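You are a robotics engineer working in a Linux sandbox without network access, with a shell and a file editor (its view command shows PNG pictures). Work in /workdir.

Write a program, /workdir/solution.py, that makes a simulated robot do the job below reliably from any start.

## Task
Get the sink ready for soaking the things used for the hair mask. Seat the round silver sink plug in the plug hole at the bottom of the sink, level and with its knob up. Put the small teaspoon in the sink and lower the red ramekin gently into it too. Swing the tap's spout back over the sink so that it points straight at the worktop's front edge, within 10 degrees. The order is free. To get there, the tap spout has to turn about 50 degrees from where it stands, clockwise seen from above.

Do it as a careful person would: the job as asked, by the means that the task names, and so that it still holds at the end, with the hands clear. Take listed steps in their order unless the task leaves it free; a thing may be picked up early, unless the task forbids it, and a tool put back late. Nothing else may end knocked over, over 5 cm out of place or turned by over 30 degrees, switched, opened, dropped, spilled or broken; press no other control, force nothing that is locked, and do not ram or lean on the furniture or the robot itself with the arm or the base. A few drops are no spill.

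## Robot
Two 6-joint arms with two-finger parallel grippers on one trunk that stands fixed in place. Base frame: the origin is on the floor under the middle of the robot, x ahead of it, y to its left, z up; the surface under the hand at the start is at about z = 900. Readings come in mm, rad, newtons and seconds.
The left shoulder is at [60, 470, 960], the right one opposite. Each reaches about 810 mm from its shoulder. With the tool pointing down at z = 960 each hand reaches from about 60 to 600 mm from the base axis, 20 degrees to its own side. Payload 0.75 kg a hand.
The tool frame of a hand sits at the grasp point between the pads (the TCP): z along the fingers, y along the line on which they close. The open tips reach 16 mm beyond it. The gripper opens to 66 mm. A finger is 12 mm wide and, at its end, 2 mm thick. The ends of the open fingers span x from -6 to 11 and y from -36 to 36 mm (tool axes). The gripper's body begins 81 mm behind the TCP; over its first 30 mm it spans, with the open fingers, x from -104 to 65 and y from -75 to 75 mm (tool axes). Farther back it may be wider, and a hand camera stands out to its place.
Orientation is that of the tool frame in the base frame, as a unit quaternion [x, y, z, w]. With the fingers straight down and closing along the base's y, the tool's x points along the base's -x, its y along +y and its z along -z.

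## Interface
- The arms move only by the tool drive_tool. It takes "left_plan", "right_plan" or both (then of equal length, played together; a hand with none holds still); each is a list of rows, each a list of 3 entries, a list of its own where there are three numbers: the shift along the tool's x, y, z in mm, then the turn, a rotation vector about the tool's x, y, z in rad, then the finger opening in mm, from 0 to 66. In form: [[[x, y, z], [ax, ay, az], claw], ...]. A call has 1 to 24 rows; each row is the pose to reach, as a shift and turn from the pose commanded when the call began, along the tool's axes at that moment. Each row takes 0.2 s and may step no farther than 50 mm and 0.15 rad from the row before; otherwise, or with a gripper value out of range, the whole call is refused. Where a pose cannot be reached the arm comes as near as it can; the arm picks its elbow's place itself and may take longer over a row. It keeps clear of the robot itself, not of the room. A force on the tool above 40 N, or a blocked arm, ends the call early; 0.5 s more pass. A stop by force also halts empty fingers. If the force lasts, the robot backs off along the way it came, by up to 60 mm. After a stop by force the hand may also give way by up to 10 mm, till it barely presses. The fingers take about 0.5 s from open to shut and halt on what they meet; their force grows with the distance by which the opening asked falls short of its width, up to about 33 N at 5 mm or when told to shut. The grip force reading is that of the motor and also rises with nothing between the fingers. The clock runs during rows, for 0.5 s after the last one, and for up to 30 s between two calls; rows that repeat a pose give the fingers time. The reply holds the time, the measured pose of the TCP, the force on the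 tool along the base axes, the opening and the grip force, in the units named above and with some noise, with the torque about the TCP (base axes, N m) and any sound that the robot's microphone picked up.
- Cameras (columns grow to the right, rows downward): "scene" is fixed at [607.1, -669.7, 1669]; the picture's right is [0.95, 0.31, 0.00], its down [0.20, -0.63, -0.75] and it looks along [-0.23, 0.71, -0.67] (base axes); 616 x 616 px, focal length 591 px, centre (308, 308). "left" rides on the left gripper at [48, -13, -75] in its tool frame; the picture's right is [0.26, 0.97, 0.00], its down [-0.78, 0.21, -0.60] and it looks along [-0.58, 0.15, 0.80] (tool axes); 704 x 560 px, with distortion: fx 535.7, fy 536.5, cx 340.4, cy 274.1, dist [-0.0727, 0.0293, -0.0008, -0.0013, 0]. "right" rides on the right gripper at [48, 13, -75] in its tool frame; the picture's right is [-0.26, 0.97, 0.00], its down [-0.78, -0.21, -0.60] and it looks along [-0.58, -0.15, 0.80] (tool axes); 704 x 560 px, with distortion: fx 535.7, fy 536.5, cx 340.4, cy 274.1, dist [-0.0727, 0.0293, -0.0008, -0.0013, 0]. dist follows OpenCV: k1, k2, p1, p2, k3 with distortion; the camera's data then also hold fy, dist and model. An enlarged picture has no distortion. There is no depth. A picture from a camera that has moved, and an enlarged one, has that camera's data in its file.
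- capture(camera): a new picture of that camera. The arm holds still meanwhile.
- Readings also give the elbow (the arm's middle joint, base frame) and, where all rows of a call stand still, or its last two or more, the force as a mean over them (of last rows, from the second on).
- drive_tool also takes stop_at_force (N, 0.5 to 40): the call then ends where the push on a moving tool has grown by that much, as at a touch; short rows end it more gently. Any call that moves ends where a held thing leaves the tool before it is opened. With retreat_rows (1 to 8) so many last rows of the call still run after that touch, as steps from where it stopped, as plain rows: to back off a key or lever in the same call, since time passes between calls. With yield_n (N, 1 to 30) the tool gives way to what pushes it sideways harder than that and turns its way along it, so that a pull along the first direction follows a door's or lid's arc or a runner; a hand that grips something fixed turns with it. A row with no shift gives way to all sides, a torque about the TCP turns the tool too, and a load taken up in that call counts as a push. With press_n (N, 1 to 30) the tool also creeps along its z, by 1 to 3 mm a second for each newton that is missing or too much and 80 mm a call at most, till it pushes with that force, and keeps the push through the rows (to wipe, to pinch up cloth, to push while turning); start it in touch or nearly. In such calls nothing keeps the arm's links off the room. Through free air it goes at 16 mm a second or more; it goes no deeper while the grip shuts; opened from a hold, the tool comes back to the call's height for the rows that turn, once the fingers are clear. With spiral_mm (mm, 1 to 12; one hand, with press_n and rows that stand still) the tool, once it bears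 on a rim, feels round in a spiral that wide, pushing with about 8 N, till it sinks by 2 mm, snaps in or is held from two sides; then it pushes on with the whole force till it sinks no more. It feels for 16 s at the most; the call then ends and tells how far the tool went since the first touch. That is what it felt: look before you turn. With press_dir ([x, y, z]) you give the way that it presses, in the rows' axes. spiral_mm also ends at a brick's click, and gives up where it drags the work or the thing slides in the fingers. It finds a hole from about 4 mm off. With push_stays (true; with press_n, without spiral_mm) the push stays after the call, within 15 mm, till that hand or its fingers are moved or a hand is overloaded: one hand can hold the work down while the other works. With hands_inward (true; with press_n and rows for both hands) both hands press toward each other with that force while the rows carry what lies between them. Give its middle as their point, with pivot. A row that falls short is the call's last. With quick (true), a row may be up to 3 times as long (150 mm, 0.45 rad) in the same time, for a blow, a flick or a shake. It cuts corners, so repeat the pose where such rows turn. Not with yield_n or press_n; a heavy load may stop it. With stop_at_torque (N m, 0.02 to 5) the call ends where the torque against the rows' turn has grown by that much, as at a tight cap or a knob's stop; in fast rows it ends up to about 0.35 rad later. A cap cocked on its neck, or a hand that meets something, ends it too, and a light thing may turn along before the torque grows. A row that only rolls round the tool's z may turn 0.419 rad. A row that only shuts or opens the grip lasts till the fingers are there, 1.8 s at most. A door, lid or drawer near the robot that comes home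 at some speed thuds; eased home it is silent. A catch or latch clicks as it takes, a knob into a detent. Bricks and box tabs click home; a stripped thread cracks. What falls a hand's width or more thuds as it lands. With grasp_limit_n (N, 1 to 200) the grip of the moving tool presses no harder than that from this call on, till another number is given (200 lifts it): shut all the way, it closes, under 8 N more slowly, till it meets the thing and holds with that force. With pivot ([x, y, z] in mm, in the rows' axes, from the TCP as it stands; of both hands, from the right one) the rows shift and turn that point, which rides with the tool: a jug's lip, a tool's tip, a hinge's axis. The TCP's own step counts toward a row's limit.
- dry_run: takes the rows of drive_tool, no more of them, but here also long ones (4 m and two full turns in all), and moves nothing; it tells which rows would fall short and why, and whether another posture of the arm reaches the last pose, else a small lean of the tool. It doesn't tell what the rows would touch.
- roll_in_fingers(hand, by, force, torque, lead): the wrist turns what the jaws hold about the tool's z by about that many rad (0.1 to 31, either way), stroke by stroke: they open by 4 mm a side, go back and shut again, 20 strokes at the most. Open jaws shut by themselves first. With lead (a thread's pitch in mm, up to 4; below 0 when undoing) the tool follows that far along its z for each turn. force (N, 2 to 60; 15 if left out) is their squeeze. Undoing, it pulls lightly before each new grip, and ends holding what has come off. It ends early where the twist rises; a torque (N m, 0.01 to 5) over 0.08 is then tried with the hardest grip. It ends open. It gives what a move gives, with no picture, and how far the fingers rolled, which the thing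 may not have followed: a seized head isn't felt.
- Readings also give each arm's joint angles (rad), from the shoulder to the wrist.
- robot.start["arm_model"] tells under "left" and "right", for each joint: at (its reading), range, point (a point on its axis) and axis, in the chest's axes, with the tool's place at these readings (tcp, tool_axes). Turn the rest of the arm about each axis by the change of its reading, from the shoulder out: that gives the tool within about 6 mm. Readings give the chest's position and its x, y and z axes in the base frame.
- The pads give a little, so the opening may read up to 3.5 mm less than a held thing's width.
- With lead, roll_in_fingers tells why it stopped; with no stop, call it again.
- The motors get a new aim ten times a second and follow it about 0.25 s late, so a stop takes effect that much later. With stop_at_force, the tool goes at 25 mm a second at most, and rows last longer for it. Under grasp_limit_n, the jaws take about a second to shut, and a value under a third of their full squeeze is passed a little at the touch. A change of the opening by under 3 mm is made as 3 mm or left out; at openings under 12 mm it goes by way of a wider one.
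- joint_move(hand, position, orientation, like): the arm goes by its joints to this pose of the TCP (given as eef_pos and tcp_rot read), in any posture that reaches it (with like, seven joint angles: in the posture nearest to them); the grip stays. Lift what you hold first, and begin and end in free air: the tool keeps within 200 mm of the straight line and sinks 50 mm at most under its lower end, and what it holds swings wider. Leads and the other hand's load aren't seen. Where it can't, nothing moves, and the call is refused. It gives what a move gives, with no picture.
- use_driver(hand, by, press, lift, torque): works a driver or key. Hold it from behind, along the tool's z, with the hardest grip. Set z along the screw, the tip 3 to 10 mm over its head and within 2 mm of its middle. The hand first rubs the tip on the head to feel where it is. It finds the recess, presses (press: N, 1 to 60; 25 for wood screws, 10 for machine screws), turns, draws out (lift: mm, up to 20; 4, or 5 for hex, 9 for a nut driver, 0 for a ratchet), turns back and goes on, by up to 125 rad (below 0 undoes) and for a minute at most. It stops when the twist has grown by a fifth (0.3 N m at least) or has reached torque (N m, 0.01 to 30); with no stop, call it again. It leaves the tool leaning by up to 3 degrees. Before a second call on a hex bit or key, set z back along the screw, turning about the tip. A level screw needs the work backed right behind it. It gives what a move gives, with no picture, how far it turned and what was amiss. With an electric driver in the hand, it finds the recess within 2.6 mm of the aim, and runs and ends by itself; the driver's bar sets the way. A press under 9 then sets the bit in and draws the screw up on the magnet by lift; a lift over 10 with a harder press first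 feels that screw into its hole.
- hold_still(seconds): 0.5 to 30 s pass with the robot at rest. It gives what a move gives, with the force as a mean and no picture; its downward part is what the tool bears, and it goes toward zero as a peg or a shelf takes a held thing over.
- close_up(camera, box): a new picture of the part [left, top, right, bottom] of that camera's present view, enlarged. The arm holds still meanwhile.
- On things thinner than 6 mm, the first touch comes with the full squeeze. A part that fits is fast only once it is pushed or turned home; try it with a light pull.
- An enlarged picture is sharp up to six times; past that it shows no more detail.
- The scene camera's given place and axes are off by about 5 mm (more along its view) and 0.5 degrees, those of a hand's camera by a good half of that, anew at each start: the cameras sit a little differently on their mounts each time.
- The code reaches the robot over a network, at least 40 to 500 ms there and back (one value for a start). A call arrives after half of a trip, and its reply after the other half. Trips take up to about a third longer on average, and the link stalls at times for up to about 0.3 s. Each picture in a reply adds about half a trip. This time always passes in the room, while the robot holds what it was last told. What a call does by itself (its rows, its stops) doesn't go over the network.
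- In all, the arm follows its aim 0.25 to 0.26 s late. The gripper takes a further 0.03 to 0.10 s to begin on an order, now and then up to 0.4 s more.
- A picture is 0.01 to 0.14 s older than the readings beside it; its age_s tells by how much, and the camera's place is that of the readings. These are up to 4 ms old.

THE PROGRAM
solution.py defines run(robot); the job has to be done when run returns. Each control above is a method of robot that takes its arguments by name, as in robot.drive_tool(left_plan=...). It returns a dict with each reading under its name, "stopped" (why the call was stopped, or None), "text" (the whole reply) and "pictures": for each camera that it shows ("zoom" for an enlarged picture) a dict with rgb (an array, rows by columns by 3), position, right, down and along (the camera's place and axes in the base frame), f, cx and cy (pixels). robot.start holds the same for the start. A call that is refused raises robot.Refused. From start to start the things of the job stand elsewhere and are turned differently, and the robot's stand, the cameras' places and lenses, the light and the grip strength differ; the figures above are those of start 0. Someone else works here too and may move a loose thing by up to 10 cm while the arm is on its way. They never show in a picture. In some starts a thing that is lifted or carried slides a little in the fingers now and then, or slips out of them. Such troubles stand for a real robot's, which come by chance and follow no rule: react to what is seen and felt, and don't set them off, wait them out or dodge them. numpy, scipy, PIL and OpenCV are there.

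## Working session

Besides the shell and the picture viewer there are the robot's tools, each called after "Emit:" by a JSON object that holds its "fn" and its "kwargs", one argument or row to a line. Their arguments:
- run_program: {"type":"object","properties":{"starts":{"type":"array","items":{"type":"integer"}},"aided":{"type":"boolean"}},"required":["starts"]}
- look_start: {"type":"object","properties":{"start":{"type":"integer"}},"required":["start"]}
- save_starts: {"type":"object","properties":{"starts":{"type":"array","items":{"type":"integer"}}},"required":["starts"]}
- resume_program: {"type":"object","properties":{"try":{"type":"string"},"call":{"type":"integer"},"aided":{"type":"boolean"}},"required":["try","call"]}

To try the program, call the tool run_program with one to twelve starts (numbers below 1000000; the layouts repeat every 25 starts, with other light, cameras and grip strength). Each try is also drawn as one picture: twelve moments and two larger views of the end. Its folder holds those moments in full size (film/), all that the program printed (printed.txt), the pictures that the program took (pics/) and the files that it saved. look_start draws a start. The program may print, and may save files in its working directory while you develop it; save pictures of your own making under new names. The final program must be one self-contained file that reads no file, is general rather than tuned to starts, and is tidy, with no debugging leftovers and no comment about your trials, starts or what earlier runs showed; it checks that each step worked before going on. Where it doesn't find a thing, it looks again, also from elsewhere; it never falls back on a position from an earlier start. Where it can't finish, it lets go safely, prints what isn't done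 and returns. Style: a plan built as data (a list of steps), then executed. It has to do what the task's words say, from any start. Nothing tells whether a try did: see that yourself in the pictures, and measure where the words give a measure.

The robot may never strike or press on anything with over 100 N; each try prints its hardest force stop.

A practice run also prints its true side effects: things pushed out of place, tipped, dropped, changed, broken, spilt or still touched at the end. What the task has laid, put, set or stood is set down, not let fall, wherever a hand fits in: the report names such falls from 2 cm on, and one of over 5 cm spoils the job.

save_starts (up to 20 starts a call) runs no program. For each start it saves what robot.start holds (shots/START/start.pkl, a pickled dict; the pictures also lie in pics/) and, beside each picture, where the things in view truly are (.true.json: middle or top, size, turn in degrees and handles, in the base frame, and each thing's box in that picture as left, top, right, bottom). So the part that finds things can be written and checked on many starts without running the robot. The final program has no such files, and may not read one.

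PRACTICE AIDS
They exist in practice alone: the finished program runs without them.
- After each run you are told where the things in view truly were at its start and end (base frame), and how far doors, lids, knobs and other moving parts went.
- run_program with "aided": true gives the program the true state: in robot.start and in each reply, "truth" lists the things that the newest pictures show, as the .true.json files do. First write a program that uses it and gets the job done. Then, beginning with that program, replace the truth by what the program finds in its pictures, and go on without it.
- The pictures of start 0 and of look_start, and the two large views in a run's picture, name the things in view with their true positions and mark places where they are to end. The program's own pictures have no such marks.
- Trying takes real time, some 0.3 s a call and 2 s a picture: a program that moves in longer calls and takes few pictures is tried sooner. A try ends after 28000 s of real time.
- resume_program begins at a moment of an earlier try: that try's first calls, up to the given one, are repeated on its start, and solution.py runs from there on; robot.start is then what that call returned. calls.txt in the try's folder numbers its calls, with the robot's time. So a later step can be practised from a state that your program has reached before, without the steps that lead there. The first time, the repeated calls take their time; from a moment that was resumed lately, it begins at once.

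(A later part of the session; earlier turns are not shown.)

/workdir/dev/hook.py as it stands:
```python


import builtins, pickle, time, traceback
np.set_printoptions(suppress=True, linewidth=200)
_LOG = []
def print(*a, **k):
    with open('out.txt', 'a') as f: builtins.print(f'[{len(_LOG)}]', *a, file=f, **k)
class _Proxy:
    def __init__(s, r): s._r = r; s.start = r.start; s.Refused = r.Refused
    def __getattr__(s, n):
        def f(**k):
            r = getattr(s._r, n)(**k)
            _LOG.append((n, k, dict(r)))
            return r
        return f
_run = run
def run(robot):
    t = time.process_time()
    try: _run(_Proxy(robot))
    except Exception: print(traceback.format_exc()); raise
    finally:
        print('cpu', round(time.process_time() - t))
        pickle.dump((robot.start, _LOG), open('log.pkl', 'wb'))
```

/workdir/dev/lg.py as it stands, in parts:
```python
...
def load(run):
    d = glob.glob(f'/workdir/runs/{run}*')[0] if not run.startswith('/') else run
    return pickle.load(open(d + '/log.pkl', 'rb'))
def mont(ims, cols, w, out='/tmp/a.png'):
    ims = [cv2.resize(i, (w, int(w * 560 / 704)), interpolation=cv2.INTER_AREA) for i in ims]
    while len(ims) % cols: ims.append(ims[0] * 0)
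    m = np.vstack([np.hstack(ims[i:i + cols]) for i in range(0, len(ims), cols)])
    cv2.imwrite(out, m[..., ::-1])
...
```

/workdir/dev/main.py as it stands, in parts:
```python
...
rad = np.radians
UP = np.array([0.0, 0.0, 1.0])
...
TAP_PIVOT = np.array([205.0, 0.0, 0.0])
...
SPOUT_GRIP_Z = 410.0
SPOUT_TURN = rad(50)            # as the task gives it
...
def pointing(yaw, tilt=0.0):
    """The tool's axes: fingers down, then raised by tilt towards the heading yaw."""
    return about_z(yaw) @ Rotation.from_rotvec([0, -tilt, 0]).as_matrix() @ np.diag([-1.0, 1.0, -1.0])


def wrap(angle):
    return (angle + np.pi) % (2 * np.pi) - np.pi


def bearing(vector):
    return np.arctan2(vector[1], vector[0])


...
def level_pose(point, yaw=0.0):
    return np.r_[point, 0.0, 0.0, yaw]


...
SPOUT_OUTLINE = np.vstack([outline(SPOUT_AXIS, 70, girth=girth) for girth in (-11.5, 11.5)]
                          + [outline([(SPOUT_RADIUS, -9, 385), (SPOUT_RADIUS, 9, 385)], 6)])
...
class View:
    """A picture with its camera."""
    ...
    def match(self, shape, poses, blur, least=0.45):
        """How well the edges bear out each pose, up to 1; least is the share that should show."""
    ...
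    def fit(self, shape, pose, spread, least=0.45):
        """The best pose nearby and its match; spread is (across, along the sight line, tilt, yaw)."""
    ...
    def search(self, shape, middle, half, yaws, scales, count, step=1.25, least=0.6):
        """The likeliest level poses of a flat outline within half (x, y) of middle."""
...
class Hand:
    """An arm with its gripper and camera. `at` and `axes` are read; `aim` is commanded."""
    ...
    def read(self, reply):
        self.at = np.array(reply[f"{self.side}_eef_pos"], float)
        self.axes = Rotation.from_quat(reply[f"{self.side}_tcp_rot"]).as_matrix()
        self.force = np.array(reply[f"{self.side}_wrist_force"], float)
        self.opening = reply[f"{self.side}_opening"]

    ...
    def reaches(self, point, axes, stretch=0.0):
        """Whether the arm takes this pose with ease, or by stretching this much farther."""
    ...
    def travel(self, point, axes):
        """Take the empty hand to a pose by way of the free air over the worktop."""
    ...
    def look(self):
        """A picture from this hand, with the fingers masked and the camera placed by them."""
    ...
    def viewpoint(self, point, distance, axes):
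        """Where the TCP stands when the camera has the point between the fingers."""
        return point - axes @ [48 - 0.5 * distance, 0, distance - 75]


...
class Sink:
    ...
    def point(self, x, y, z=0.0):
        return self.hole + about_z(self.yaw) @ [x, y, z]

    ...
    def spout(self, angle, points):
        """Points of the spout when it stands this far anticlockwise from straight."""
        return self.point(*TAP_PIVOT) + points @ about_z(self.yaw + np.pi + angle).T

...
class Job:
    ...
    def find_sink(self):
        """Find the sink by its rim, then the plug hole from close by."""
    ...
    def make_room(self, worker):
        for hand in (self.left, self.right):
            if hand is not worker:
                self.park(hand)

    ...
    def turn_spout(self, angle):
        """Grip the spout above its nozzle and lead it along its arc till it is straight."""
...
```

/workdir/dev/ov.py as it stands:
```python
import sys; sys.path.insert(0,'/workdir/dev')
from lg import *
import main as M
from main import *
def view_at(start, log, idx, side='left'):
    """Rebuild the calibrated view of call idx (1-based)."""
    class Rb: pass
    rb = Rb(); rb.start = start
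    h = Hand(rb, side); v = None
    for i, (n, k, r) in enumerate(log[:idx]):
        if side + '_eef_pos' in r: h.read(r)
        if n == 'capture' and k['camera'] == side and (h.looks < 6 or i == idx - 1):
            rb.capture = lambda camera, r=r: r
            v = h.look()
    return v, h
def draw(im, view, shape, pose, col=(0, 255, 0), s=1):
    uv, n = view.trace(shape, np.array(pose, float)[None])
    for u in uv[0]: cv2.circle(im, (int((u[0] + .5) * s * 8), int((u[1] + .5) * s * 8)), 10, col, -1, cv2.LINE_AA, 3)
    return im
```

Emit:
{"fn": "run_program", "kwargs": {
  "starts": [2,5,10,14,16,17,20,22],
  "aided": true
}}

```text
start 2: the program ran to its end; ended at 81 s after 49 calls; force stops 0; side effects: none; picture: runs/015_start2/film.png
truly, at the start (base frame, mm): plug middle [278.0, 157.0, 913.0], turned -112.0 degrees; kitchen sink plug hole top [575.0, 278.0, 730.0], turned -90.0 degrees; teaspoon middle [270.0, 277.0, 907.0], turned -129.0 degrees; sink bowl middle [547.0, 278.0, 742.0], turned -90.0 degrees; ramekin middle [342.0, -122.0, 923.0], turned -80.0 degrees; tap spout middle [730.0, 218.0, 1172.0], turned to 50.0 degrees (shut 0.0, open 60.0); dish brush middle [420.0, 625.0, 920.0], turned 2.0 degrees; ramekin middle [550.0, -375.0, 923.0], turned -90.0 degrees; silicone spatula middle [518.0, -590.0, 906.0], turned -87.0 degrees; kitchen scale tare button middle [523.0, -281.0, 919.0], slid to -0.0 (shut 0.0, open 2.0); top left kitchen unit drawer middle [478.0, -372.0, 770.0], slid to 0.0 (shut 0.0, open 475.0); egg bowl middle [675.0, -490.0, 934.0], turned -90.0 degrees; egg middle [680.0, -469.0, 927.0], turned 84.0 degrees; egg middle [680.0, -510.0, 928.0], turned -83.0 degrees; sponge middle [650.0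, 615.0, 916.0]
truly, at the end (base frame, mm): plug middle [278.0, 157.0, 913.0], turned -112.0 degrees; teaspoon middle [270.0, 277.0, 907.0], turned -129.0 degrees; sink bowl middle [547.0, 278.0, 742.0], turned -90.0 degrees; ramekin middle [342.0, -122.0, 923.0], turned -80.0 degrees; tap spout middle [702.0, 281.0, 1172.0], turned to -1.9 degrees (shut 0.0, open 60.0); ramekin middle [550.0, -375.0, 923.0], turned -90.0 degrees; silicone spatula middle [518.0, -590.0, 906.0], turned -87.0 degrees; kitchen scale tare button middle [523.0, -281.0, 919.0], slid to -0.0 (shut 0.0, open 2.0); top left kitchen unit drawer middle [478.0, -372.0, 770.0], slid to 0.0 (shut 0.0, open 475.0); egg bowl middle [675.0, -490.0, 934.0], turned -90.0 degrees; egg middle [680.0, -469.0, 927.0], turned 84.0 degrees; egg middle [680.0, -510.0, 928.0], turned -83.0 degrees
truly, parts that move: tap spout turns from 0 (shut) to 60 (open) degrees: 50 at the start, -1.9 to 50 on the way, -1.9 at the end; kitchen scale tare button slides from 0 (shut) to 2 (open) mm: -0 at the start, -0 to -0 on the way, -0 at the end; top left kitchen unit drawer slides from 0 (shut) to 475 (open) mm: 0 at the start, 0 to 0 on the way, 0 at the end; tap lever turns from 0 (shut) to 40 (open) degrees: 0 at the start, 0 to 0 on the way, 0 at the end; kettle lid turns from 0 (shut) to 82 (open) degrees: -0 at the start, -0 to -0 on the way, -0 at the end

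start 5: the program ran to its end; ended at 77 s after 49 calls; force stops 0; side effects: none; picture: runs/015_start5/film.png
truly, at the start (base frame, mm): plug middle [275.0, 124.0, 913.0], turned -9.0 degrees; kitchen sink plug hole top [575.0, 278.0, 730.0], turned -90.0 degrees; teaspoon middle [277.0, 263.0, 908.0], turned 43.0 degrees; sink bowl middle [547.0, 278.0, 742.0], turned -90.0 degrees; ramekin middle [342.0, -146.0, 923.0], turned 129.0 degrees; tap spout middle [730.0, 218.0, 1172.0], turned to 50.0 degrees (shut 0.0, open 60.0); dish brush middle [420.0, 625.0, 920.0], turned 2.0 degrees; ramekin middle [550.0, -375.0, 923.0], turned -90.0 degrees; silicone spatula middle [518.0, -590.0, 906.0], turned -87.0 degrees; kitchen scale tare button middle [523.0, -281.0, 919.0], slid to -0.0 (shut 0.0, open 2.0); egg bowl middle [675.0, -490.0, 934.0], turned -90.0 degrees; egg middle [680.0, -469.0, 927.0], turned 84.0 degrees; egg middle [680.0, -510.0, 928.0], turned -83.0 degrees; sponge middle [650.0, 615.0, 916.0]
truly, at the end (base frame, mm): plug middle [275.0, 124.0, 913.0], turned -9.0 degrees; kitchen sink plug hole top [575.0, 278.0, 730.0], turned -90.0 degrees; teaspoon middle [277.0, 263.0, 908.0], turned 43.0 degrees; sink bowl middle [547.0, 278.0, 742.0], turned -90.0 degrees; ramekin middle [342.0, -146.0, 923.0], turned 129.0 degrees; tap spout middle [702.0, 279.0, 1172.0], turned to -0.9 degrees (shut 0.0, open 60.0); ramekin middle [550.0, -375.0, 923.0], turned -90.0 degrees; silicone spatula middle [518.0, -590.0, 906.0], turned -87.0 degrees; kitchen scale tare button middle [523.0, -281.0, 919.0], slid to -0.0 (shut 0.0, open 2.0); egg bowl middle [675.0, -490.0, 934.0], turned -90.0 degrees; egg middle [680.0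, -469.0, 927.0], turned 84.0 degrees; egg middle [680.0, -510.0, 928.0], turned -83.0 degrees
truly, parts that move: tap spout turns from 0 (shut) to 60 (open) degrees: 50 at the start, -0.9 to 50.1 on the way, -0.9 at the end; kitchen scale tare button slides from 0 (shut) to 2 (open) mm: -0 at the start, -0 to -0 on the way, -0 at the end; tap lever turns from 0 (shut) to 40 (open) degrees: 0 at the start, 0 to 0 on the way, 0 at the end

start 10: the program ran to its end; ended at 91 s after 49 calls; force stops 0; side effects: none; picture: runs/015_start10/film.png
truly, at the start (base frame, mm): plug middle [268.0, 52.0, 913.0], turned -81.0 degrees; kitchen sink plug hole top [575.0, 278.0, 730.0], turned -90.0 degrees; teaspoon middle [291.0, 347.0, 907.0], turned -101.0 degrees; sink bowl middle [547.0, 278.0, 742.0], turned -90.0 degrees; ramekin middle [359.0, -69.0, 923.0], turned -26.0 degrees; tap spout middle [730.0, 218.0, 1172.0], turned to 50.0 degrees (shut 0.0, open 60.0); dish brush middle [420.0, 625.0, 920.0], turned 2.0 degrees; ramekin middle [550.0, -375.0, 923.0], turned -90.0 degrees; silicone spatula middle [518.0, -590.0, 906.0], turned -87.0 degrees; top left kitchen unit drawer middle [478.0, -372.0, 770.0], slid to 0.0 (shut 0.0, open 475.0); egg bowl middle [675.0, -490.0, 934.0], turned -90.0 degrees; egg middle [680.0, -469.0, 927.0], turned 84.0 degrees; egg middle [680.0, -510.0, 928.0], turned -83.0 degrees; sponge middle [650.0, 615.0, 916.0]
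truly, at the end (base frame, mm): plug middle [268.0, 52.0, 913.0], turned -81.0 degrees; teaspoon middle [291.0, 347.0, 907.0], turned -101.0 degrees; sink bowl middle [547.0, 278.0, 742.0], turned -90.0 degrees; ramekin middle [359.0, -69.0, 923.0], turned -26.0 degrees; tap spout middle [702.0, 280.0, 1172.0], turned to -1.8 degrees (shut 0.0, open 60.0); ramekin middle [550.0, -375.0, 923.0], turned -90.0 degrees; silicone spatula middle [518.0, -590.0, 906.0], turned -87.0 degrees; top left kitchen unit drawer middle [478.0, -372.0, 770.0], slid to 0.0 (shut 0.0, open 475.0); egg bowl middle [675.0, -490.0, 934.0], turned -90.0 degrees; egg middle [680.0, -469.0, 927.0], turned 84.0 degrees; egg middle [680.0, -510.0, 928.0], turned -83.0 degrees
truly, parts that move: tap spout turns from 0 (shut) to 60 (open) degrees: 50 at the start, -1.8 to 50.2 on the way, -1.8 at the end; top left kitchen unit drawer slides from 0 (shut) to 475 (open) mm: 0 at the start, 0 to 0 on the way, 0 at the end; tap lever turns from 0 (shut) to 40 (open) degrees: 0 at the start, 0 to 0 on the way, 0 at the end; kettle lid turns from 0 (shut) to 82 (open) degrees: -0 at the start, -0 to -0 on the way, -0 at the end

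start 14: the program ran to its end; ended at 86 s after 49 calls; force stops 0; side effects: none; picture: runs/015_start14/film.png
truly, at the start (base frame, mm): plug middle [285.0, 225.0, 913.0], turned 61.0 degrees; kitchen sink plug hole top [575.0, 328.0, 730.0], turned -90.0 degrees; teaspoon middle [296.0, 387.0, 907.0], turned -92.0 degrees; sink bowl middle [547.0, 328.0, 742.0], turned -90.0 degrees; ramekin middle [276.0, 4.0, 923.0], turned 59.0 degrees; tap spout middle [730.0, 268.0, 1172.0], turned to 50.0 degrees (shut 0.0, open 60.0); dish brush middle [420.0, 675.0, 920.0], turned 2.0 degrees; silicone spatula middle [518.0, -540.0, 906.0], turned -87.0 degrees; ramekin middle [550.0, -325.0, 923.0], turned -90.0 degrees; kitchen scale tare button middle [523.0, -231.0, 919.0], slid to -0.0 (shut 0.0, open 2.0); spoon middle [585.0, -645.0, 909.0], turned -82.0 degrees; egg bowl middle [675.0, -440.0, 934.0], turned -90.0 degrees; egg middle [680.0, -460.0, 928.0], turned -83.0 degrees; egg middle [680.0, -419.0, 927.0], turned 84.0 degrees
truly, at the end (base frame, mm): plug middle [285.0, 225.0, 913.0], turned 61.0 degrees; kitchen sink plug hole top [575.0, 328.0, 730.0], turned -90.0 degrees; teaspoon middle [296.0, 387.0, 907.0], turned -92.0 degrees; sink bowl middle [547.0, 328.0, 742.0], turned -90.0 degrees; ramekin middle [276.0, 4.0, 923.0], turned 59.0 degrees; tap spout middle [702.0, 330.0, 1172.0], turned to -1.7 degrees (shut 0.0, open 60.0); silicone spatula middle [518.0, -540.0, 906.0], turned -87.0 degrees; ramekin middle [550.0, -325.0, 923.0], turned -90.0 degrees; kitchen scale tare button middle [523.0, -231.0, 919.0], slid to -0.0 (shut 0.0, open 2.0); spoon middle [585.0, -645.0, 909.0], turned -82.0 degrees;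 egg bowl middle [675.0, -440.0, 934.0], turned -90.0 degrees; egg middle [680.0, -460.0, 928.0], turned -83.0 degrees; egg middle [680.0, -419.0, 927.0], turned 84.0 degrees
truly, parts that move: tap spout turns from 0 (shut) to 60 (open) degrees: 50 at the start, -1.8 to 50 on the way, -1.7 at the end; kitchen scale tare button slides from 0 (shut) to 2 (open) mm: -0 at the start, -0 to -0 on the way, -0 at the end; tap lever turns from 0 (shut) to 40 (open) degrees: 0 at the start, 0 to 0 on the way, 0 at the end

start 16: the program ran to its end; ended at 74 s after 49 calls; force stops 0; side effects: none; picture: runs/015_start16/film.png
truly, at the start (base frame, mm): plug middle [276.0, 144.0, 913.0], turned 112.0 degrees; kitchen sink plug hole top [575.0, 278.0, 730.0], turned -90.0 degrees; teaspoon middle [271.0, 288.0, 908.0], turned -135.0 degrees; sink bowl middle [547.0, 278.0, 742.0], turned -90.0 degrees; ramekin middle [319.0, -76.0, 923.0], turned 84.0 degrees; tap spout middle [730.0, 218.0, 1172.0], turned to 50.0 degrees (shut 0.0, open 60.0); dish brush middle [420.0, 625.0, 920.0], turned 2.0 degrees; ramekin middle [550.0, -375.0, 923.0], turned -90.0 degrees; silicone spatula middle [518.0, -590.0, 906.0], turned -87.0 degrees; kitchen scale tare button middle [523.0, -281.0, 919.0], slid to -0.0 (shut 0.0, open 2.0); egg bowl middle [675.0, -490.0, 934.0], turned -90.0 degrees; egg middle [680.0, -469.0, 927.0], turned 84.0 degrees; egg middle [680.0, -510.0, 928.0], turned -83.0 degrees; sponge middle [650.0, 615.0, 916.0]
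truly, at the end (base frame, mm): plug middle [276.0, 144.0, 913.0], turned 112.0 degrees; kitchen sink plug hole top [575.0, 278.0, 730.0], turned -90.0 degrees; teaspoon middle [271.0, 288.0, 908.0], turned -135.0 degrees; sink bowl middle [547.0, 278.0, 742.0], turned -90.0 degrees; ramekin middle [319.0, -76.0, 923.0], turned 84.0 degrees; tap spout middle [702.0, 280.0, 1172.0], turned to -1.3 degrees (shut 0.0, open 60.0); ramekin middle [550.0, -375.0, 923.0], turned -90.0 degrees; silicone spatula middle [518.0, -590.0, 906.0], turned -87.0 degrees; kitchen scale tare button middle [523.0, -281.0, 919.0], slid to -0.0 (shut 0.0, open 2.0); egg bowl middle [675.0, -490.0, 934.0], turned -90.0 degrees; egg middle [680.0, -469.0, 927.0], turned 84.0 degrees; egg middle [680.0, -510.0, 928.0], turned -83.0 degrees
truly, parts that move: tap spout turns from 0 (shut) to 60 (open) degrees: 50 at the start, -1.3 to 50 on the way, -1.3 at the end; kitchen scale tare button slides from 0 (shut) to 2 (open) mm: -0 at the start, -0 to -0 on the way, -0 at the end; tap lever turns from 0 (shut) to 40 (open) degrees: 0 at the start, 0 to 0 on the way, 0 at the end; kettle lid turns from 0 (shut) to 82 (open) degrees: -0 at the start, -0 to -0 on the way, -0 at the end

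start 17: the program ran to its end; ended at 85 s after 49 calls; force stops 0; side effects: none; picture: runs/015_start17/film.png
truly, at the start (base frame, mm): plug middle [258.0, 39.0, 913.0], turned -178.0 degrees; kitchen sink plug hole top [575.0, 228.0, 730.0], turned -90.0 degrees; teaspoon middle [288.0, 318.0, 907.0], turned -80.0 degrees; sink bowl middle [547.0, 228.0, 742.0], turned -90.0 degrees; ramekin middle [371.0, -97.0, 923.0], turned -24.0 degrees; tap spout middle [730.0, 168.0, 1172.0], turned to 50.0 degrees (shut 0.0, open 60.0); dish brush middle [420.0, 575.0, 920.0], turned 2.0 degrees; ramekin middle [550.0, -425.0, 923.0], turned -90.0 degrees; kitchen scale tare button middle [523.0, -331.0, 919.0], slid to -0.0 (shut 0.0, open 2.0); silicone spatula middle [518.0, -640.0, 906.0], turned -87.0 degrees; sponge middle [650.0, 565.0, 916.0]; kitchen scale middle [605.0, -270.0, 909.0], turned -86.0 degrees; egg bowl middle [675.0, -540.0, 934.0], turned -90.0 degrees; egg middle [680.0, -519.0, 927.0], turned 84.0 degrees
truly, at the end (base frame, mm): plug middle [258.0, 39.0, 913.0], turned -178.0 degrees; kitchen sink plug hole top [575.0, 228.0, 730.0], turned -90.0 degrees; teaspoon middle [288.0, 318.0, 907.0], turned -80.0 degrees; sink bowl middle [547.0, 228.0, 742.0], turned -90.0 degrees; ramekin middle [371.0, -97.0, 923.0], turned -24.0 degrees; tap spout middle [702.0, 232.0, 1172.0], turned to -2.9 degrees (shut 0.0, open 60.0); ramekin middle [550.0, -425.0, 923.0], turned -90.0 degrees; kitchen scale tare button middle [523.0, -331.0, 919.0], slid to -0.0 (shut 0.0, open 2.0); silicone spatula middle [518.0, -640.0, 906.0], turned -87.0 degrees; kitchen scale middle [605.0, -270.0, 909.0], turned -86.0 degrees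; egg bowl middle [675.0, -540.0, 934.0], turned -90.0 degrees; egg middle [680.0, -519.0, 927.0], turned 84.0 degrees
truly, parts that move: tap spout turns from 0 (shut) to 60 (open) degrees: 50 at the start, -2.9 to 50 on the way, -2.9 at the end; kitchen scale tare button slides from 0 (shut) to 2 (open) mm: -0 at the start, -0 to -0 on the way, -0 at the end; tap lever turns from 0 (shut) to 40 (open) degrees: 0 at the start, 0 to 0 on the way, 0 at the end; kettle switch turns from 0 (shut) to 14 (open) degrees: 0 at the start, 0 to 0 on the way, 0 at the end

start 20: the program ran to its end; ended at 70 s after 49 calls; force stops 0; side effects: none; picture: runs/015_start20/film.png
truly, at the start (base frame, mm): plug middle [280.0, 64.0, 913.0], turned -31.0 degrees; kitchen sink plug hole top [575.0, 278.0, 730.0], turned -90.0 degrees; teaspoon middle [275.0, 292.0, 907.0], turned 127.0 degrees; sink bowl middle [547.0, 278.0, 742.0], turned -90.0 degrees; ramekin middle [356.0, -111.0, 923.0], turned -157.0 degrees; tap spout middle [730.0, 218.0, 1172.0], turned to 50.0 degrees (shut 0.0, open 60.0); dish brush middle [420.0, 625.0, 920.0], turned 2.0 degrees; ramekin middle [550.0, -375.0, 923.0], turned -90.0 degrees; silicone spatula middle [518.0, -590.0, 906.0], turned -87.0 degrees; kitchen scale tare button middle [523.0, -281.0, 919.0], slid to -0.0 (shut 0.0, open 2.0); top left kitchen unit drawer middle [478.0, -372.0, 770.0], slid to 0.0 (shut 0.0, open 475.0); egg bowl middle [675.0, -490.0, 934.0], turned -90.0 degrees; egg middle [680.0, -469.0, 927.0], turned 84.0 degrees; egg middle [680.0, -510.0, 928.0], turned -83.0 degrees; sponge middle [650.0, 615.0, 916.0]
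truly, at the end (base frame, mm): plug middle [280.0, 64.0, 913.0], turned -31.0 degrees; teaspoon middle [275.0, 292.0, 907.0], turned 127.0 degrees; sink bowl middle [547.0, 278.0, 742.0], turned -90.0 degrees; ramekin middle [356.0, -111.0, 923.0], turned -157.0 degrees; tap spout middle [702.0, 279.0, 1172.0], turned to -0.7 degrees (shut 0.0, open 60.0); ramekin middle [550.0, -375.0, 923.0], turned -90.0 degrees; silicone spatula middle [518.0, -590.0, 906.0], turned -87.0 degrees; kitchen scale tare button middle [523.0, -281.0, 919.0], slid to -0.0 (shut 0.0, open 2.0); top left kitchen unit drawer middle [478.0, -372.0, 770.0], slid to 0.0 (shut 0.0, open 475.0); egg bowl middle [675.0, -490.0, 934.0], turned -90.0 degrees; egg middle [680.0, -469.0, 927.0], turned 84.0 degrees; egg middle [680.0, -510.0, 928.0], turned -83.0 degrees
truly, parts that move: tap spout turns from 0 (shut) to 60 (open) degrees: 50 at the start, -0.7 to 50 on the way, -0.7 at the end; kitchen scale tare button slides from 0 (shut) to 2 (open) mm: -0 at the start, -0 to -0 on the way, -0 at the end; top left kitchen unit drawer slides from 0 (shut) to 475 (open) mm: 0 at the start, 0 to 0 on the way, 0 at the end; tap lever turns from 0 (shut) to 40 (open) degrees: 0 at the start, 0 to 0 on the way, 0 at the end; kettle lid turns from 0 (shut) to 82 (open) degrees: -0 at the start, -0 to -0 on the way, -0 at the end

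start 22: the program ran to its end; ended at 69 s after 49 calls; force stops 0; side effects: none; picture: runs/015_start22/film.png
truly, at the start (base frame, mm): plug middle [277.0, 256.0, 913.0], turned -179.0 degrees; kitchen sink plug hole top [575.0, 278.0, 730.0], turned -90.0 degrees; teaspoon middle [278.0, 392.0, 907.0], turned -50.0 degrees; sink bowl middle [547.0, 278.0, 742.0], turned -90.0 degrees; ramekin middle [350.0, -57.0, 923.0], turned -169.0 degrees; tap spout middle [730.0, 218.0, 1172.0], turned to 50.0 degrees (shut 0.0, open 60.0); dish brush middle [420.0, 625.0, 920.0], turned 2.0 degrees; ramekin middle [550.0, -375.0, 923.0], turned -90.0 degrees; silicone spatula middle [518.0, -590.0, 906.0], turned -87.0 degrees; kitchen scale tare button middle [523.0, -281.0, 919.0], slid to -0.0 (shut 0.0, open 2.0); egg bowl middle [675.0, -490.0, 934.0], turned -90.0 degrees; egg middle [680.0, -469.0, 927.0], turned 84.0 degrees; egg middle [680.0, -510.0, 928.0], turned -83.0 degrees
truly, at the end (base frame, mm): plug middle [277.0, 256.0, 913.0], turned -179.0 degrees; kitchen sink plug hole top [575.0, 278.0, 730.0], turned -90.0 degrees; teaspoon middle [278.0, 392.0, 907.0], turned -50.0 degrees; sink bowl middle [547.0, 278.0, 742.0], turned -90.0 degrees; ramekin middle [350.0, -57.0, 923.0], turned -169.0 degrees; tap spout middle [702.0, 280.0, 1172.0], turned to -1.2 degrees (shut 0.0, open 60.0); ramekin middle [550.0, -375.0, 923.0], turned -90.0 degrees; silicone spatula middle [518.0, -590.0, 906.0], turned -87.0 degrees; kitchen scale tare button middle [523.0, -281.0, 919.0], slid to -0.0 (shut 0.0, open 2.0); egg bowl middle [675.0, -490.0, 934.0], turned -90.0 degrees; egg middle [680.0, -469.0, 927.0], turned 84.0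 degrees; egg middle [680.0, -510.0, 928.0], turned -83.0 degrees
truly, parts that move: tap spout turns from 0 (shut) to 60 (open) degrees: 50 at the start, -1.2 to 50 on the way, -1.2 at the end; kitchen scale tare button slides from 0 (shut) to 2 (open) mm: -0 at the start, -0 to -0 on the way, -0 at the end; tap lever turns from 0 (shut) to 40 (open) degrees: 0 at the start, 0 to 0 on the way, 0 at the end
```

```bash
cd /workdir && cat > dev/e_spout.py <<'E'
import sys,re,glob,os; sys.path.insert(0,'/workdir/dev')
from ov import *
def data(run):
    start,log=load(run); txt=open(f'/workdir/runs/{run}/out.txt').read()
    m=re.search(r'SINK (\[.*?\]) (\S+)',txt); sink=Sink(np.array(eval(m[1])),float(m[2]))
    out=[]
    for m in re.finditer(r'\[(\d+)\] SHOT (\w+) (\w+) True',txt):
        i=int(m[1]); r=log[i-1][2]
        v=View(r['pictures']['zoom']) if m[3]=='scene' else view_at(start,log,i)[0]
        tr=[t for t in (r.get('truth') or {}).get('things',r.get('truth') or []) if t['name']=='tap spout'] if isinstance(r.get('truth'),dict) else [t for t in r.get('truth') or [] if t['name']=='tap spout']
        out.append((m[2],m[3],v,tr[0] if tr else None))
    return sink,out
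def meas(view,sink):
    pivot = sink.point(*TAP_PIVOT)
    across = np.linalg.svd((pivot + SPOUT_GRIP_Z * UP - view.eye)[None])[2][1:]
    poses = np.array([level_pose(pivot + [u, v] @ across, sink.yaw + np.pi + rad(angle))
                      for u in range(-42, 43, 6) for v in range(-42, 43, 6) for angle in range(-30, 71, 2)])
    values = view.match(SPOUT_OUTLINE, poses, 5, least=0.6)
    pose, value = max((view.fit(SPOUT_OUTLINE, poses[k], (3, 4, 0.01, 0.03), least=0.6)
                       for k in np.argsort(-values)[:12:3]), key=lambda found: found[1])
    angle = wrap(pose[5] - np.pi - sink.yaw - bearing(pose[:3] - view.eye) + bearing(pivot - view.eye))
    return angle,pose,value
if __name__=='__main__':
    for d in sorted(glob.glob('/workdir/runs/015_*')):
        run=os.path.basename(d); sink,out=data(run); ims=[]
        print(run,sink.hole.round(1),np.degrees(sink.yaw).round(2))
        for tag,n,v,tr in out:
            a,pose,val=meas(v,sink)
            print('  ',tag,n,'true',tr and tr['now'],'err %.1f'%(np.degrees(a)-(tr['now'] if tr else 0)),'%.2f'%val,(pose[:3]-sink.point(*TAP_PIVOT)).round())
            im=draw(v.rgb.copy(),v,SPOUT_OUTLINE,pose); ims.append(im)
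        mont(ims,5,400,f'/tmp/sp_{run}.png')
E
time python3 dev/e_spout.py
```

```text
015_start10 [573.3 273.  732.3] 0.59
   before scene true 50.0 err -0.7 0.90 [ -8.   4. -28.]
   before 0 true 50.0 err 1.7 0.81 [  8. -15.   3.]
   before 1 true 50.0 err 1.2 0.87 [  2. -15.   1.]
   before 2 true 50.0 err 0.1 0.90 [ 4.  3. -0.]
   before 3 true 50.0 err 1.5 0.89 [ 13. -18.   5.]
   after scene true -1.8 err -5.4 0.80 [-13. -10. -23.]
   after 0 true -1.8 err -1.3 0.67 [  7. -16.  -9.]
   after 1 true -1.8 err 5.5 0.73 [  4. -14. -15.]
   after 2 true -1.8 err -8.0 0.72 [ -8. -14. -10.]
   after 3 true -1.8 err -0.1 0.73 [  4. -20.   0.]
015_start14 [577.8 334.8 727.1] -0.11
   before scene true 50.0 err 1.5 0.80 [-9.  7. -1.]
   before 0 true 50.0 err 1.8 0.82 [ -1.  24. -25.]
   before 1 true 50.0 err 1.8 0.80 [ -6.  19. -29.]
   before 2 true 50.0 err 10.4 0.86 [  1. -11. -27.]
   before 3 true 50.0 err 1.7 0.79 [ -3.  27. -22.]
   after scene true -1.7 err -0.1 0.71 [-5.  5. -7.]
   after 0 true -1.7 err 1.8 0.70 [ -8.  17. -28.]
   after 1 true -1.7 err 12.0 0.74 [-16.  40. -40.]
   after 2 true -1.7 err -6.3 0.63 [-15. -26. -31.]
   after 3 true -1.7 err 1.3 0.70 [ -8.  27. -23.]
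015_start16 [576.3 281.8 731.2] 0.0
   before scene true 50.0 err -1.0 0.77 [  6.  -2. -18.]
   before 0 true 50.0 err 1.2 0.86 [  4. -10. -26.]
   before 1 true 50.0 err 4.3 0.88 [  6. -20. -26.]
   before 2 true 50.0 err 4.1 0.87 [  1. -21.  -4.]
   before 3 true 50.0 err 1.8 0.89 [  4.  -8. -32.]
   after scene true -1.3 err -0.4 0.73 [ 10.   0. -18.]
   after 0 true -1.3 err 1.0 0.72 [  1. -15. -28.]
   after 1 true -1.3 err 10.9 0.77 [ -6.   5. -44.]
   after 2 true -1.3 err -6.6 0.76 [-13. -39. -17.]
   after 3 true -1.3 err -0.1 0.75 [  3.  -8. -33.]
015_start17 [576.6 229.1 731. ] -0.16
   before scene true 50.0 err 0.5 0.83 [-4. -4. -5.]
   before 0 true 50.0 err 2.9 0.64 [-1.  5. -9.]
   before 1 true 50.0 err 4.1 0.76 [ 7. 12. -8.]
   before 2 true 50.0 err 5.9 0.82 [ 4.  8. -7.]
   before 3 true 50.0 err 3.5 0.66 [ 1.  8. -4.]
   after scene true -2.9 err -3.3 0.87 [ -8.  -1. -15.]
   after 0 true -2.9 err -1.7 0.50 [  0.   6. -24.]
   after 1 true -2.9 err 12.7 0.69 [-10.  29. -35.]
   after 2 true -2.9 err -5.6 0.68 [ -6.   1. -22.]
   after 3 true -2.9 err 1.0 0.52 [ -2.  11. -12.]
015_start2 [574.3 275.6 728.1] 0.64
   before scene true 50.0 err -0.2 0.91 [ -5.   4. -17.]
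   before 0 true 50.0 err 0.7 0.81 [  2.  -3. -34.]
   before 1 true 50.0 err 1.6 0.79 [  3. -11. -31.]
   before 2 true 50.0 err 15.2 0.78 [  8. -16.  -2.]
   before 3 true 50.0 err 0.3 0.80 [ -0.   3. -40.]
   after scene true -0.7 err -9.8 0.79 [-10. -16. -26.]
   after 0 true -0.7 err 0.2 0.72 [ -1.  -9. -34.]
   after 1 true -0.7 err 9.5 0.71 [ -9.  10. -45.]
   after 2 true -0.7 err -10.1 0.63 [-10. -38. -28.]
   after 3 true -0.7 err -1.0 0.72 [ -1.   2. -41.]
015_start20 [577.3 284.9 731.5] 0.26
   before scene true 50.0 err 0.6 0.91 [ -8.  -4. -20.]
   before 0 true 50.0 err 2.4 0.80 [  2.  -9. -37.]
   before 1 true 50.0 err 3.4 0.80 [  1. -20. -34.]
   before 2 true 50.0 err 4.8 0.80 [ -2. -28.  -6.]
   before 3 true 50.0 err 1.4 0.80 [ -0.  -3. -43.]
   after scene true -0.7 err -9.2 0.80 [-18. -23. -37.]
   after 0 true -0.7 err 1.2 0.71 [ -2. -15. -37.]
   after 1 true -0.7 err 12.3 0.74 [-11.  -0. -46.]
   after 2 true -0.7 err -8.8 0.62 [-13. -45. -30.]
   after 3 true -0.7 err 0.2 0.72 [ -1.  -5. -43.]
015_start22 [573.7 272.9 727.9] 0.23
   before scene true 50.0 err 1.6 0.76 [ -4.  11. -10.]
   before 0 true 50.0 err 1.6 0.72 [11.  5. 13.]
   before 1 true 50.0 err -1.7 0.72 [3. 7. 6.]
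   before 2 true 50.0 err 3.3 0.77 [  3.   7. -16.]
   before 3 true 50.0 err 0.0 0.69 [ 5. -1. 15.]
   after scene true -1.2 err -0.0 0.76 [ -0.   6. -19.]
   after 0 true -1.2 err 0.3 0.49 [3. 4. 1.]
   after 1 true -1.2 err 7.4 0.61 [ -6.   3. -12.]
   after 2 true -1.2 err -8.4 0.69 [ -4.  -1. -22.]
   after 3 true -1.2 err 9.2 0.48 [ 4. -1.  2.]
015_start5 [574.9 276.7 732.7] 1.27
   before scene true 50.0 err 8.2 0.50 [-32.  -5. -10.]
   before 0 true 50.0 err 2.5 0.67 [  7. -15.  -2.]
   before 1 true 50.0 err 3.0 0.71 [  9. -13.  -2.]
   before 2 true 50.0 err 1.3 0.79 [ 5. -3.  5.]
   before 3 true 50.0 err 2.5 0.72 [ 12. -15.  -1.]
   after scene true -0.9 err -7.2 0.52 [-11.  -2. -14.]
   after 0 true -0.9 err -2.3 0.52 [  8. -16. -18.]
   after 1 true -0.9 err 11.8 0.63 [ -9.   5. -21.]
   after 2 true -0.9 err -8.6 0.68 [ -5. -15. -13.]
   after 3 true -0.9 err -1.5 0.56 [  9. -15.  -7.]
real	1m37.086s
user	1m32.926s
sys	0m7.266s
```

View /tmp/sp_015_start20.png

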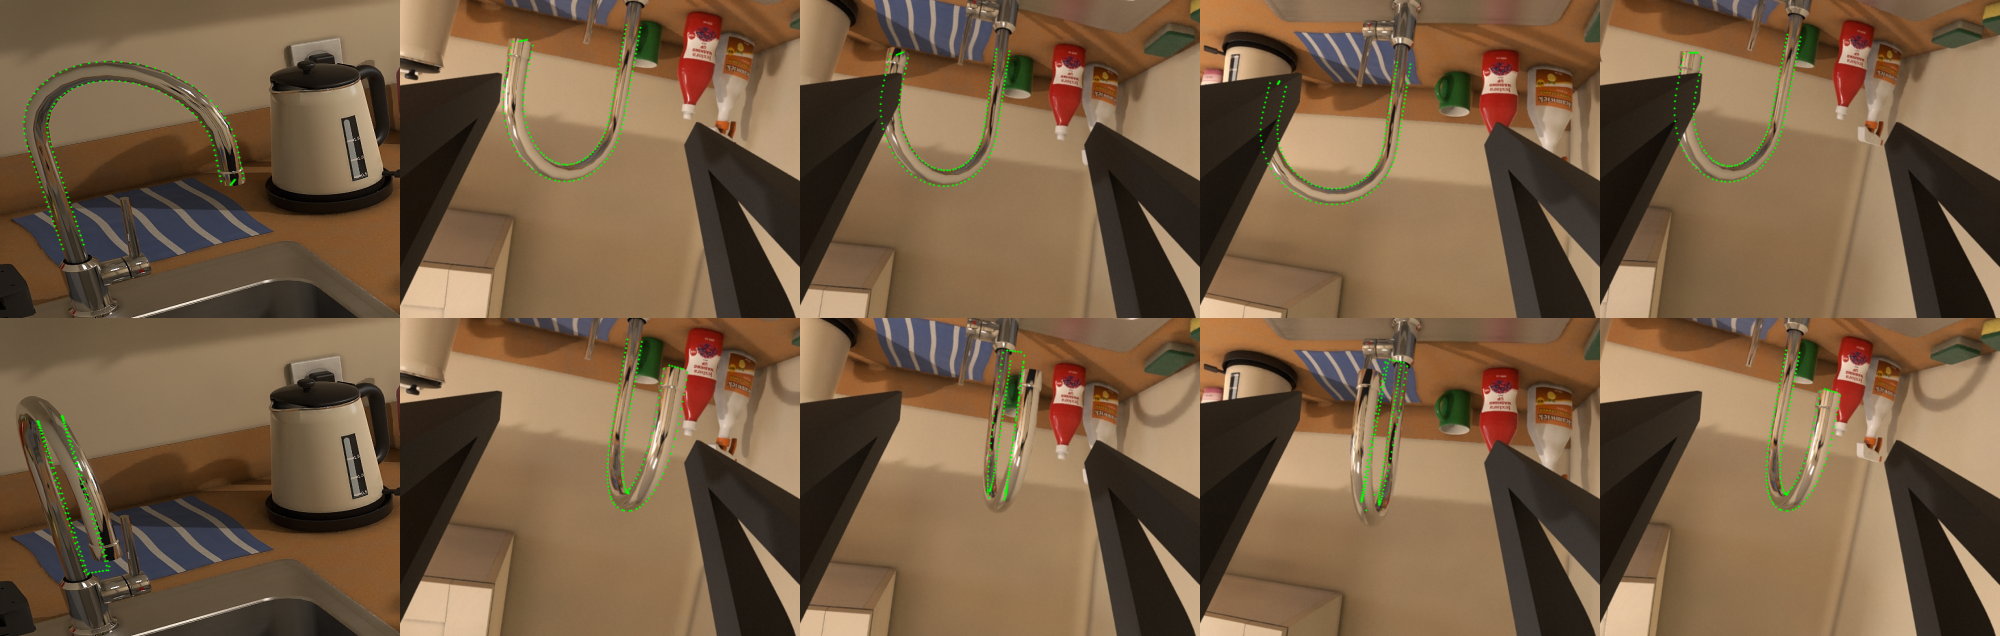

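```bash
cd /workdir && cat > dev/t_spout.py <<'E'


def run(robot):
    job = Job(robot)
    job.find_sink()
    print("SINK", job.sink.hole.tolist(), job.sink.yaw)
    def shots(tag, views):
        for n, (guess, yaw, tilt, z, d) in enumerate(views):
            axes = pointing(job.sink.yaw + rad(yaw), rad(tilt))
            p = job.left.viewpoint(job.sink.spout(rad(guess), np.array([150.0, 0, z])), d, axes)
            if not job.left.reaches(p, axes, 10):
                print("unreachable", n, p.round()); continue
            job.left.travel(p, axes)
            job.left.look()
            print("SHOT", tag, n, True)
    shots("before", [(50, 0, 55, 410, 310), (50, 5, 50, 420, 300), (25, -10, 55, 410, 310), (0, -35, 55, 410, 310)])
    job.make_room(None)
    job.turn_spout(SPOUT_TURN)
    shots("after", [(0, -35, 55, 410, 310), (0, -30, 50, 420, 300), (0, -45, 55, 410, 310), (25, -10, 55, 410, 310), (50, 0, 55, 410, 310)])
    job.make_room(None)
E
cat dev/main.py dev/t_spout.py dev/hook.py > solution.py; python3 - <<'E'
import sys; sys.path.insert(0,'/workdir/dev')
from main import *
import pickle
class Rb: start=pickle.load(open('/workdir/shots/0/start.pkl','rb'))
h=Hand(Rb,'left')
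V=[(50, 0, 55, 410, 310), (50, 5, 50, 420, 300), (25, -10, 55, 410, 310), (0, -35, 55, 410, 310), (0, -30, 50, 420, 300), (0, -45, 55, 410, 310)]
for hole in ((575,228),(575,278),(575,328),(625,328)):
    s=Sink(np.array([*hole,730.]),0)
    for g,yaw,tilt,z,d in V:
        ax=pointing(rad(yaw),rad(tilt)); p=h.viewpoint(s.spout(rad(g),np.array([150.,0,z])),d,ax)
        print(hole,g,yaw,tilt,p.round(),h.reaches(p,ax),h.reaches(p,ax,10), (p-200*ax[:,2]).round())
E
```

```text
(575, 228) 50 0 55 [ 430.  113. 1187.] True True [ 266.  113. 1302.]
(575, 228) 50 5 50 [ 447.   92. 1216.] False False [ 294.   79. 1345.]
(575, 228) 25 -10 55 [ 394.  209. 1187.] True True [ 233.  237. 1302.]
(575, 228) 0 -35 55 [ 422.  374. 1187.] True True [ 288.  468. 1302.]
(575, 228) 0 -30 50 [ 424.  347. 1216.] True True [ 291.  424. 1345.]
(575, 228) 0 -45 55 [ 450.  408. 1187.] True True [ 335.  523. 1302.]
(575, 278) 50 0 55 [ 430.  163. 1187.] True True [ 266.  163. 1302.]
(575, 278) 50 5 50 [ 447.  142. 1216.] True True [ 294.  129. 1345.]
(575, 278) 25 -10 55 [ 394.  259. 1187.] True True [ 233.  287. 1302.]
(575, 278) 0 -35 55 [ 422.  424. 1187.] True True [ 288.  518. 1302.]
(575, 278) 0 -30 50 [ 424.  397. 1216.] True True [ 291.  474. 1345.]
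(575, 278) 0 -45 55 [ 450.  458. 1187.] True True [ 335.  573. 1302.]
(575, 328) 50 0 55 [ 430.  213. 1187.] True True [ 266.  213. 1302.]
(575, 328) 50 5 50 [ 447.  192. 1216.] True True [ 294.  179. 1345.]
(575, 328) 25 -10 55 [ 394.  309. 1187.] True True [ 233.  337. 1302.]
(575, 328) 0 -35 55 [ 422.  474. 1187.] True True [ 288.  568. 1302.]
(575, 328) 0 -30 50 [ 424.  447. 1216.] True True [ 291.  524. 1345.]
(575, 328) 0 -45 55 [ 450.  508. 1187.] True True [ 335.  623. 1302.]
(625, 328) 50 0 55 [ 480.  213. 1187.] True True [ 316.  213. 1302.]
(625, 328) 50 5 50 [ 497.  192. 1216.] True True [ 344.  179. 1345.]
(625, 328) 25 -10 55 [ 444.  309. 1187.] True True [ 283.  337. 1302.]
(625, 328) 0 -35 55 [ 472.  474. 1187.] True True [ 338.  568. 1302.]
(625, 328) 0 -30 50 [ 474.  447. 1216.] True True [ 341.  524. 1345.]
(625, 328) 0 -45 55 [ 500.  508. 1187.] True True [ 385.  623. 1302.]
```

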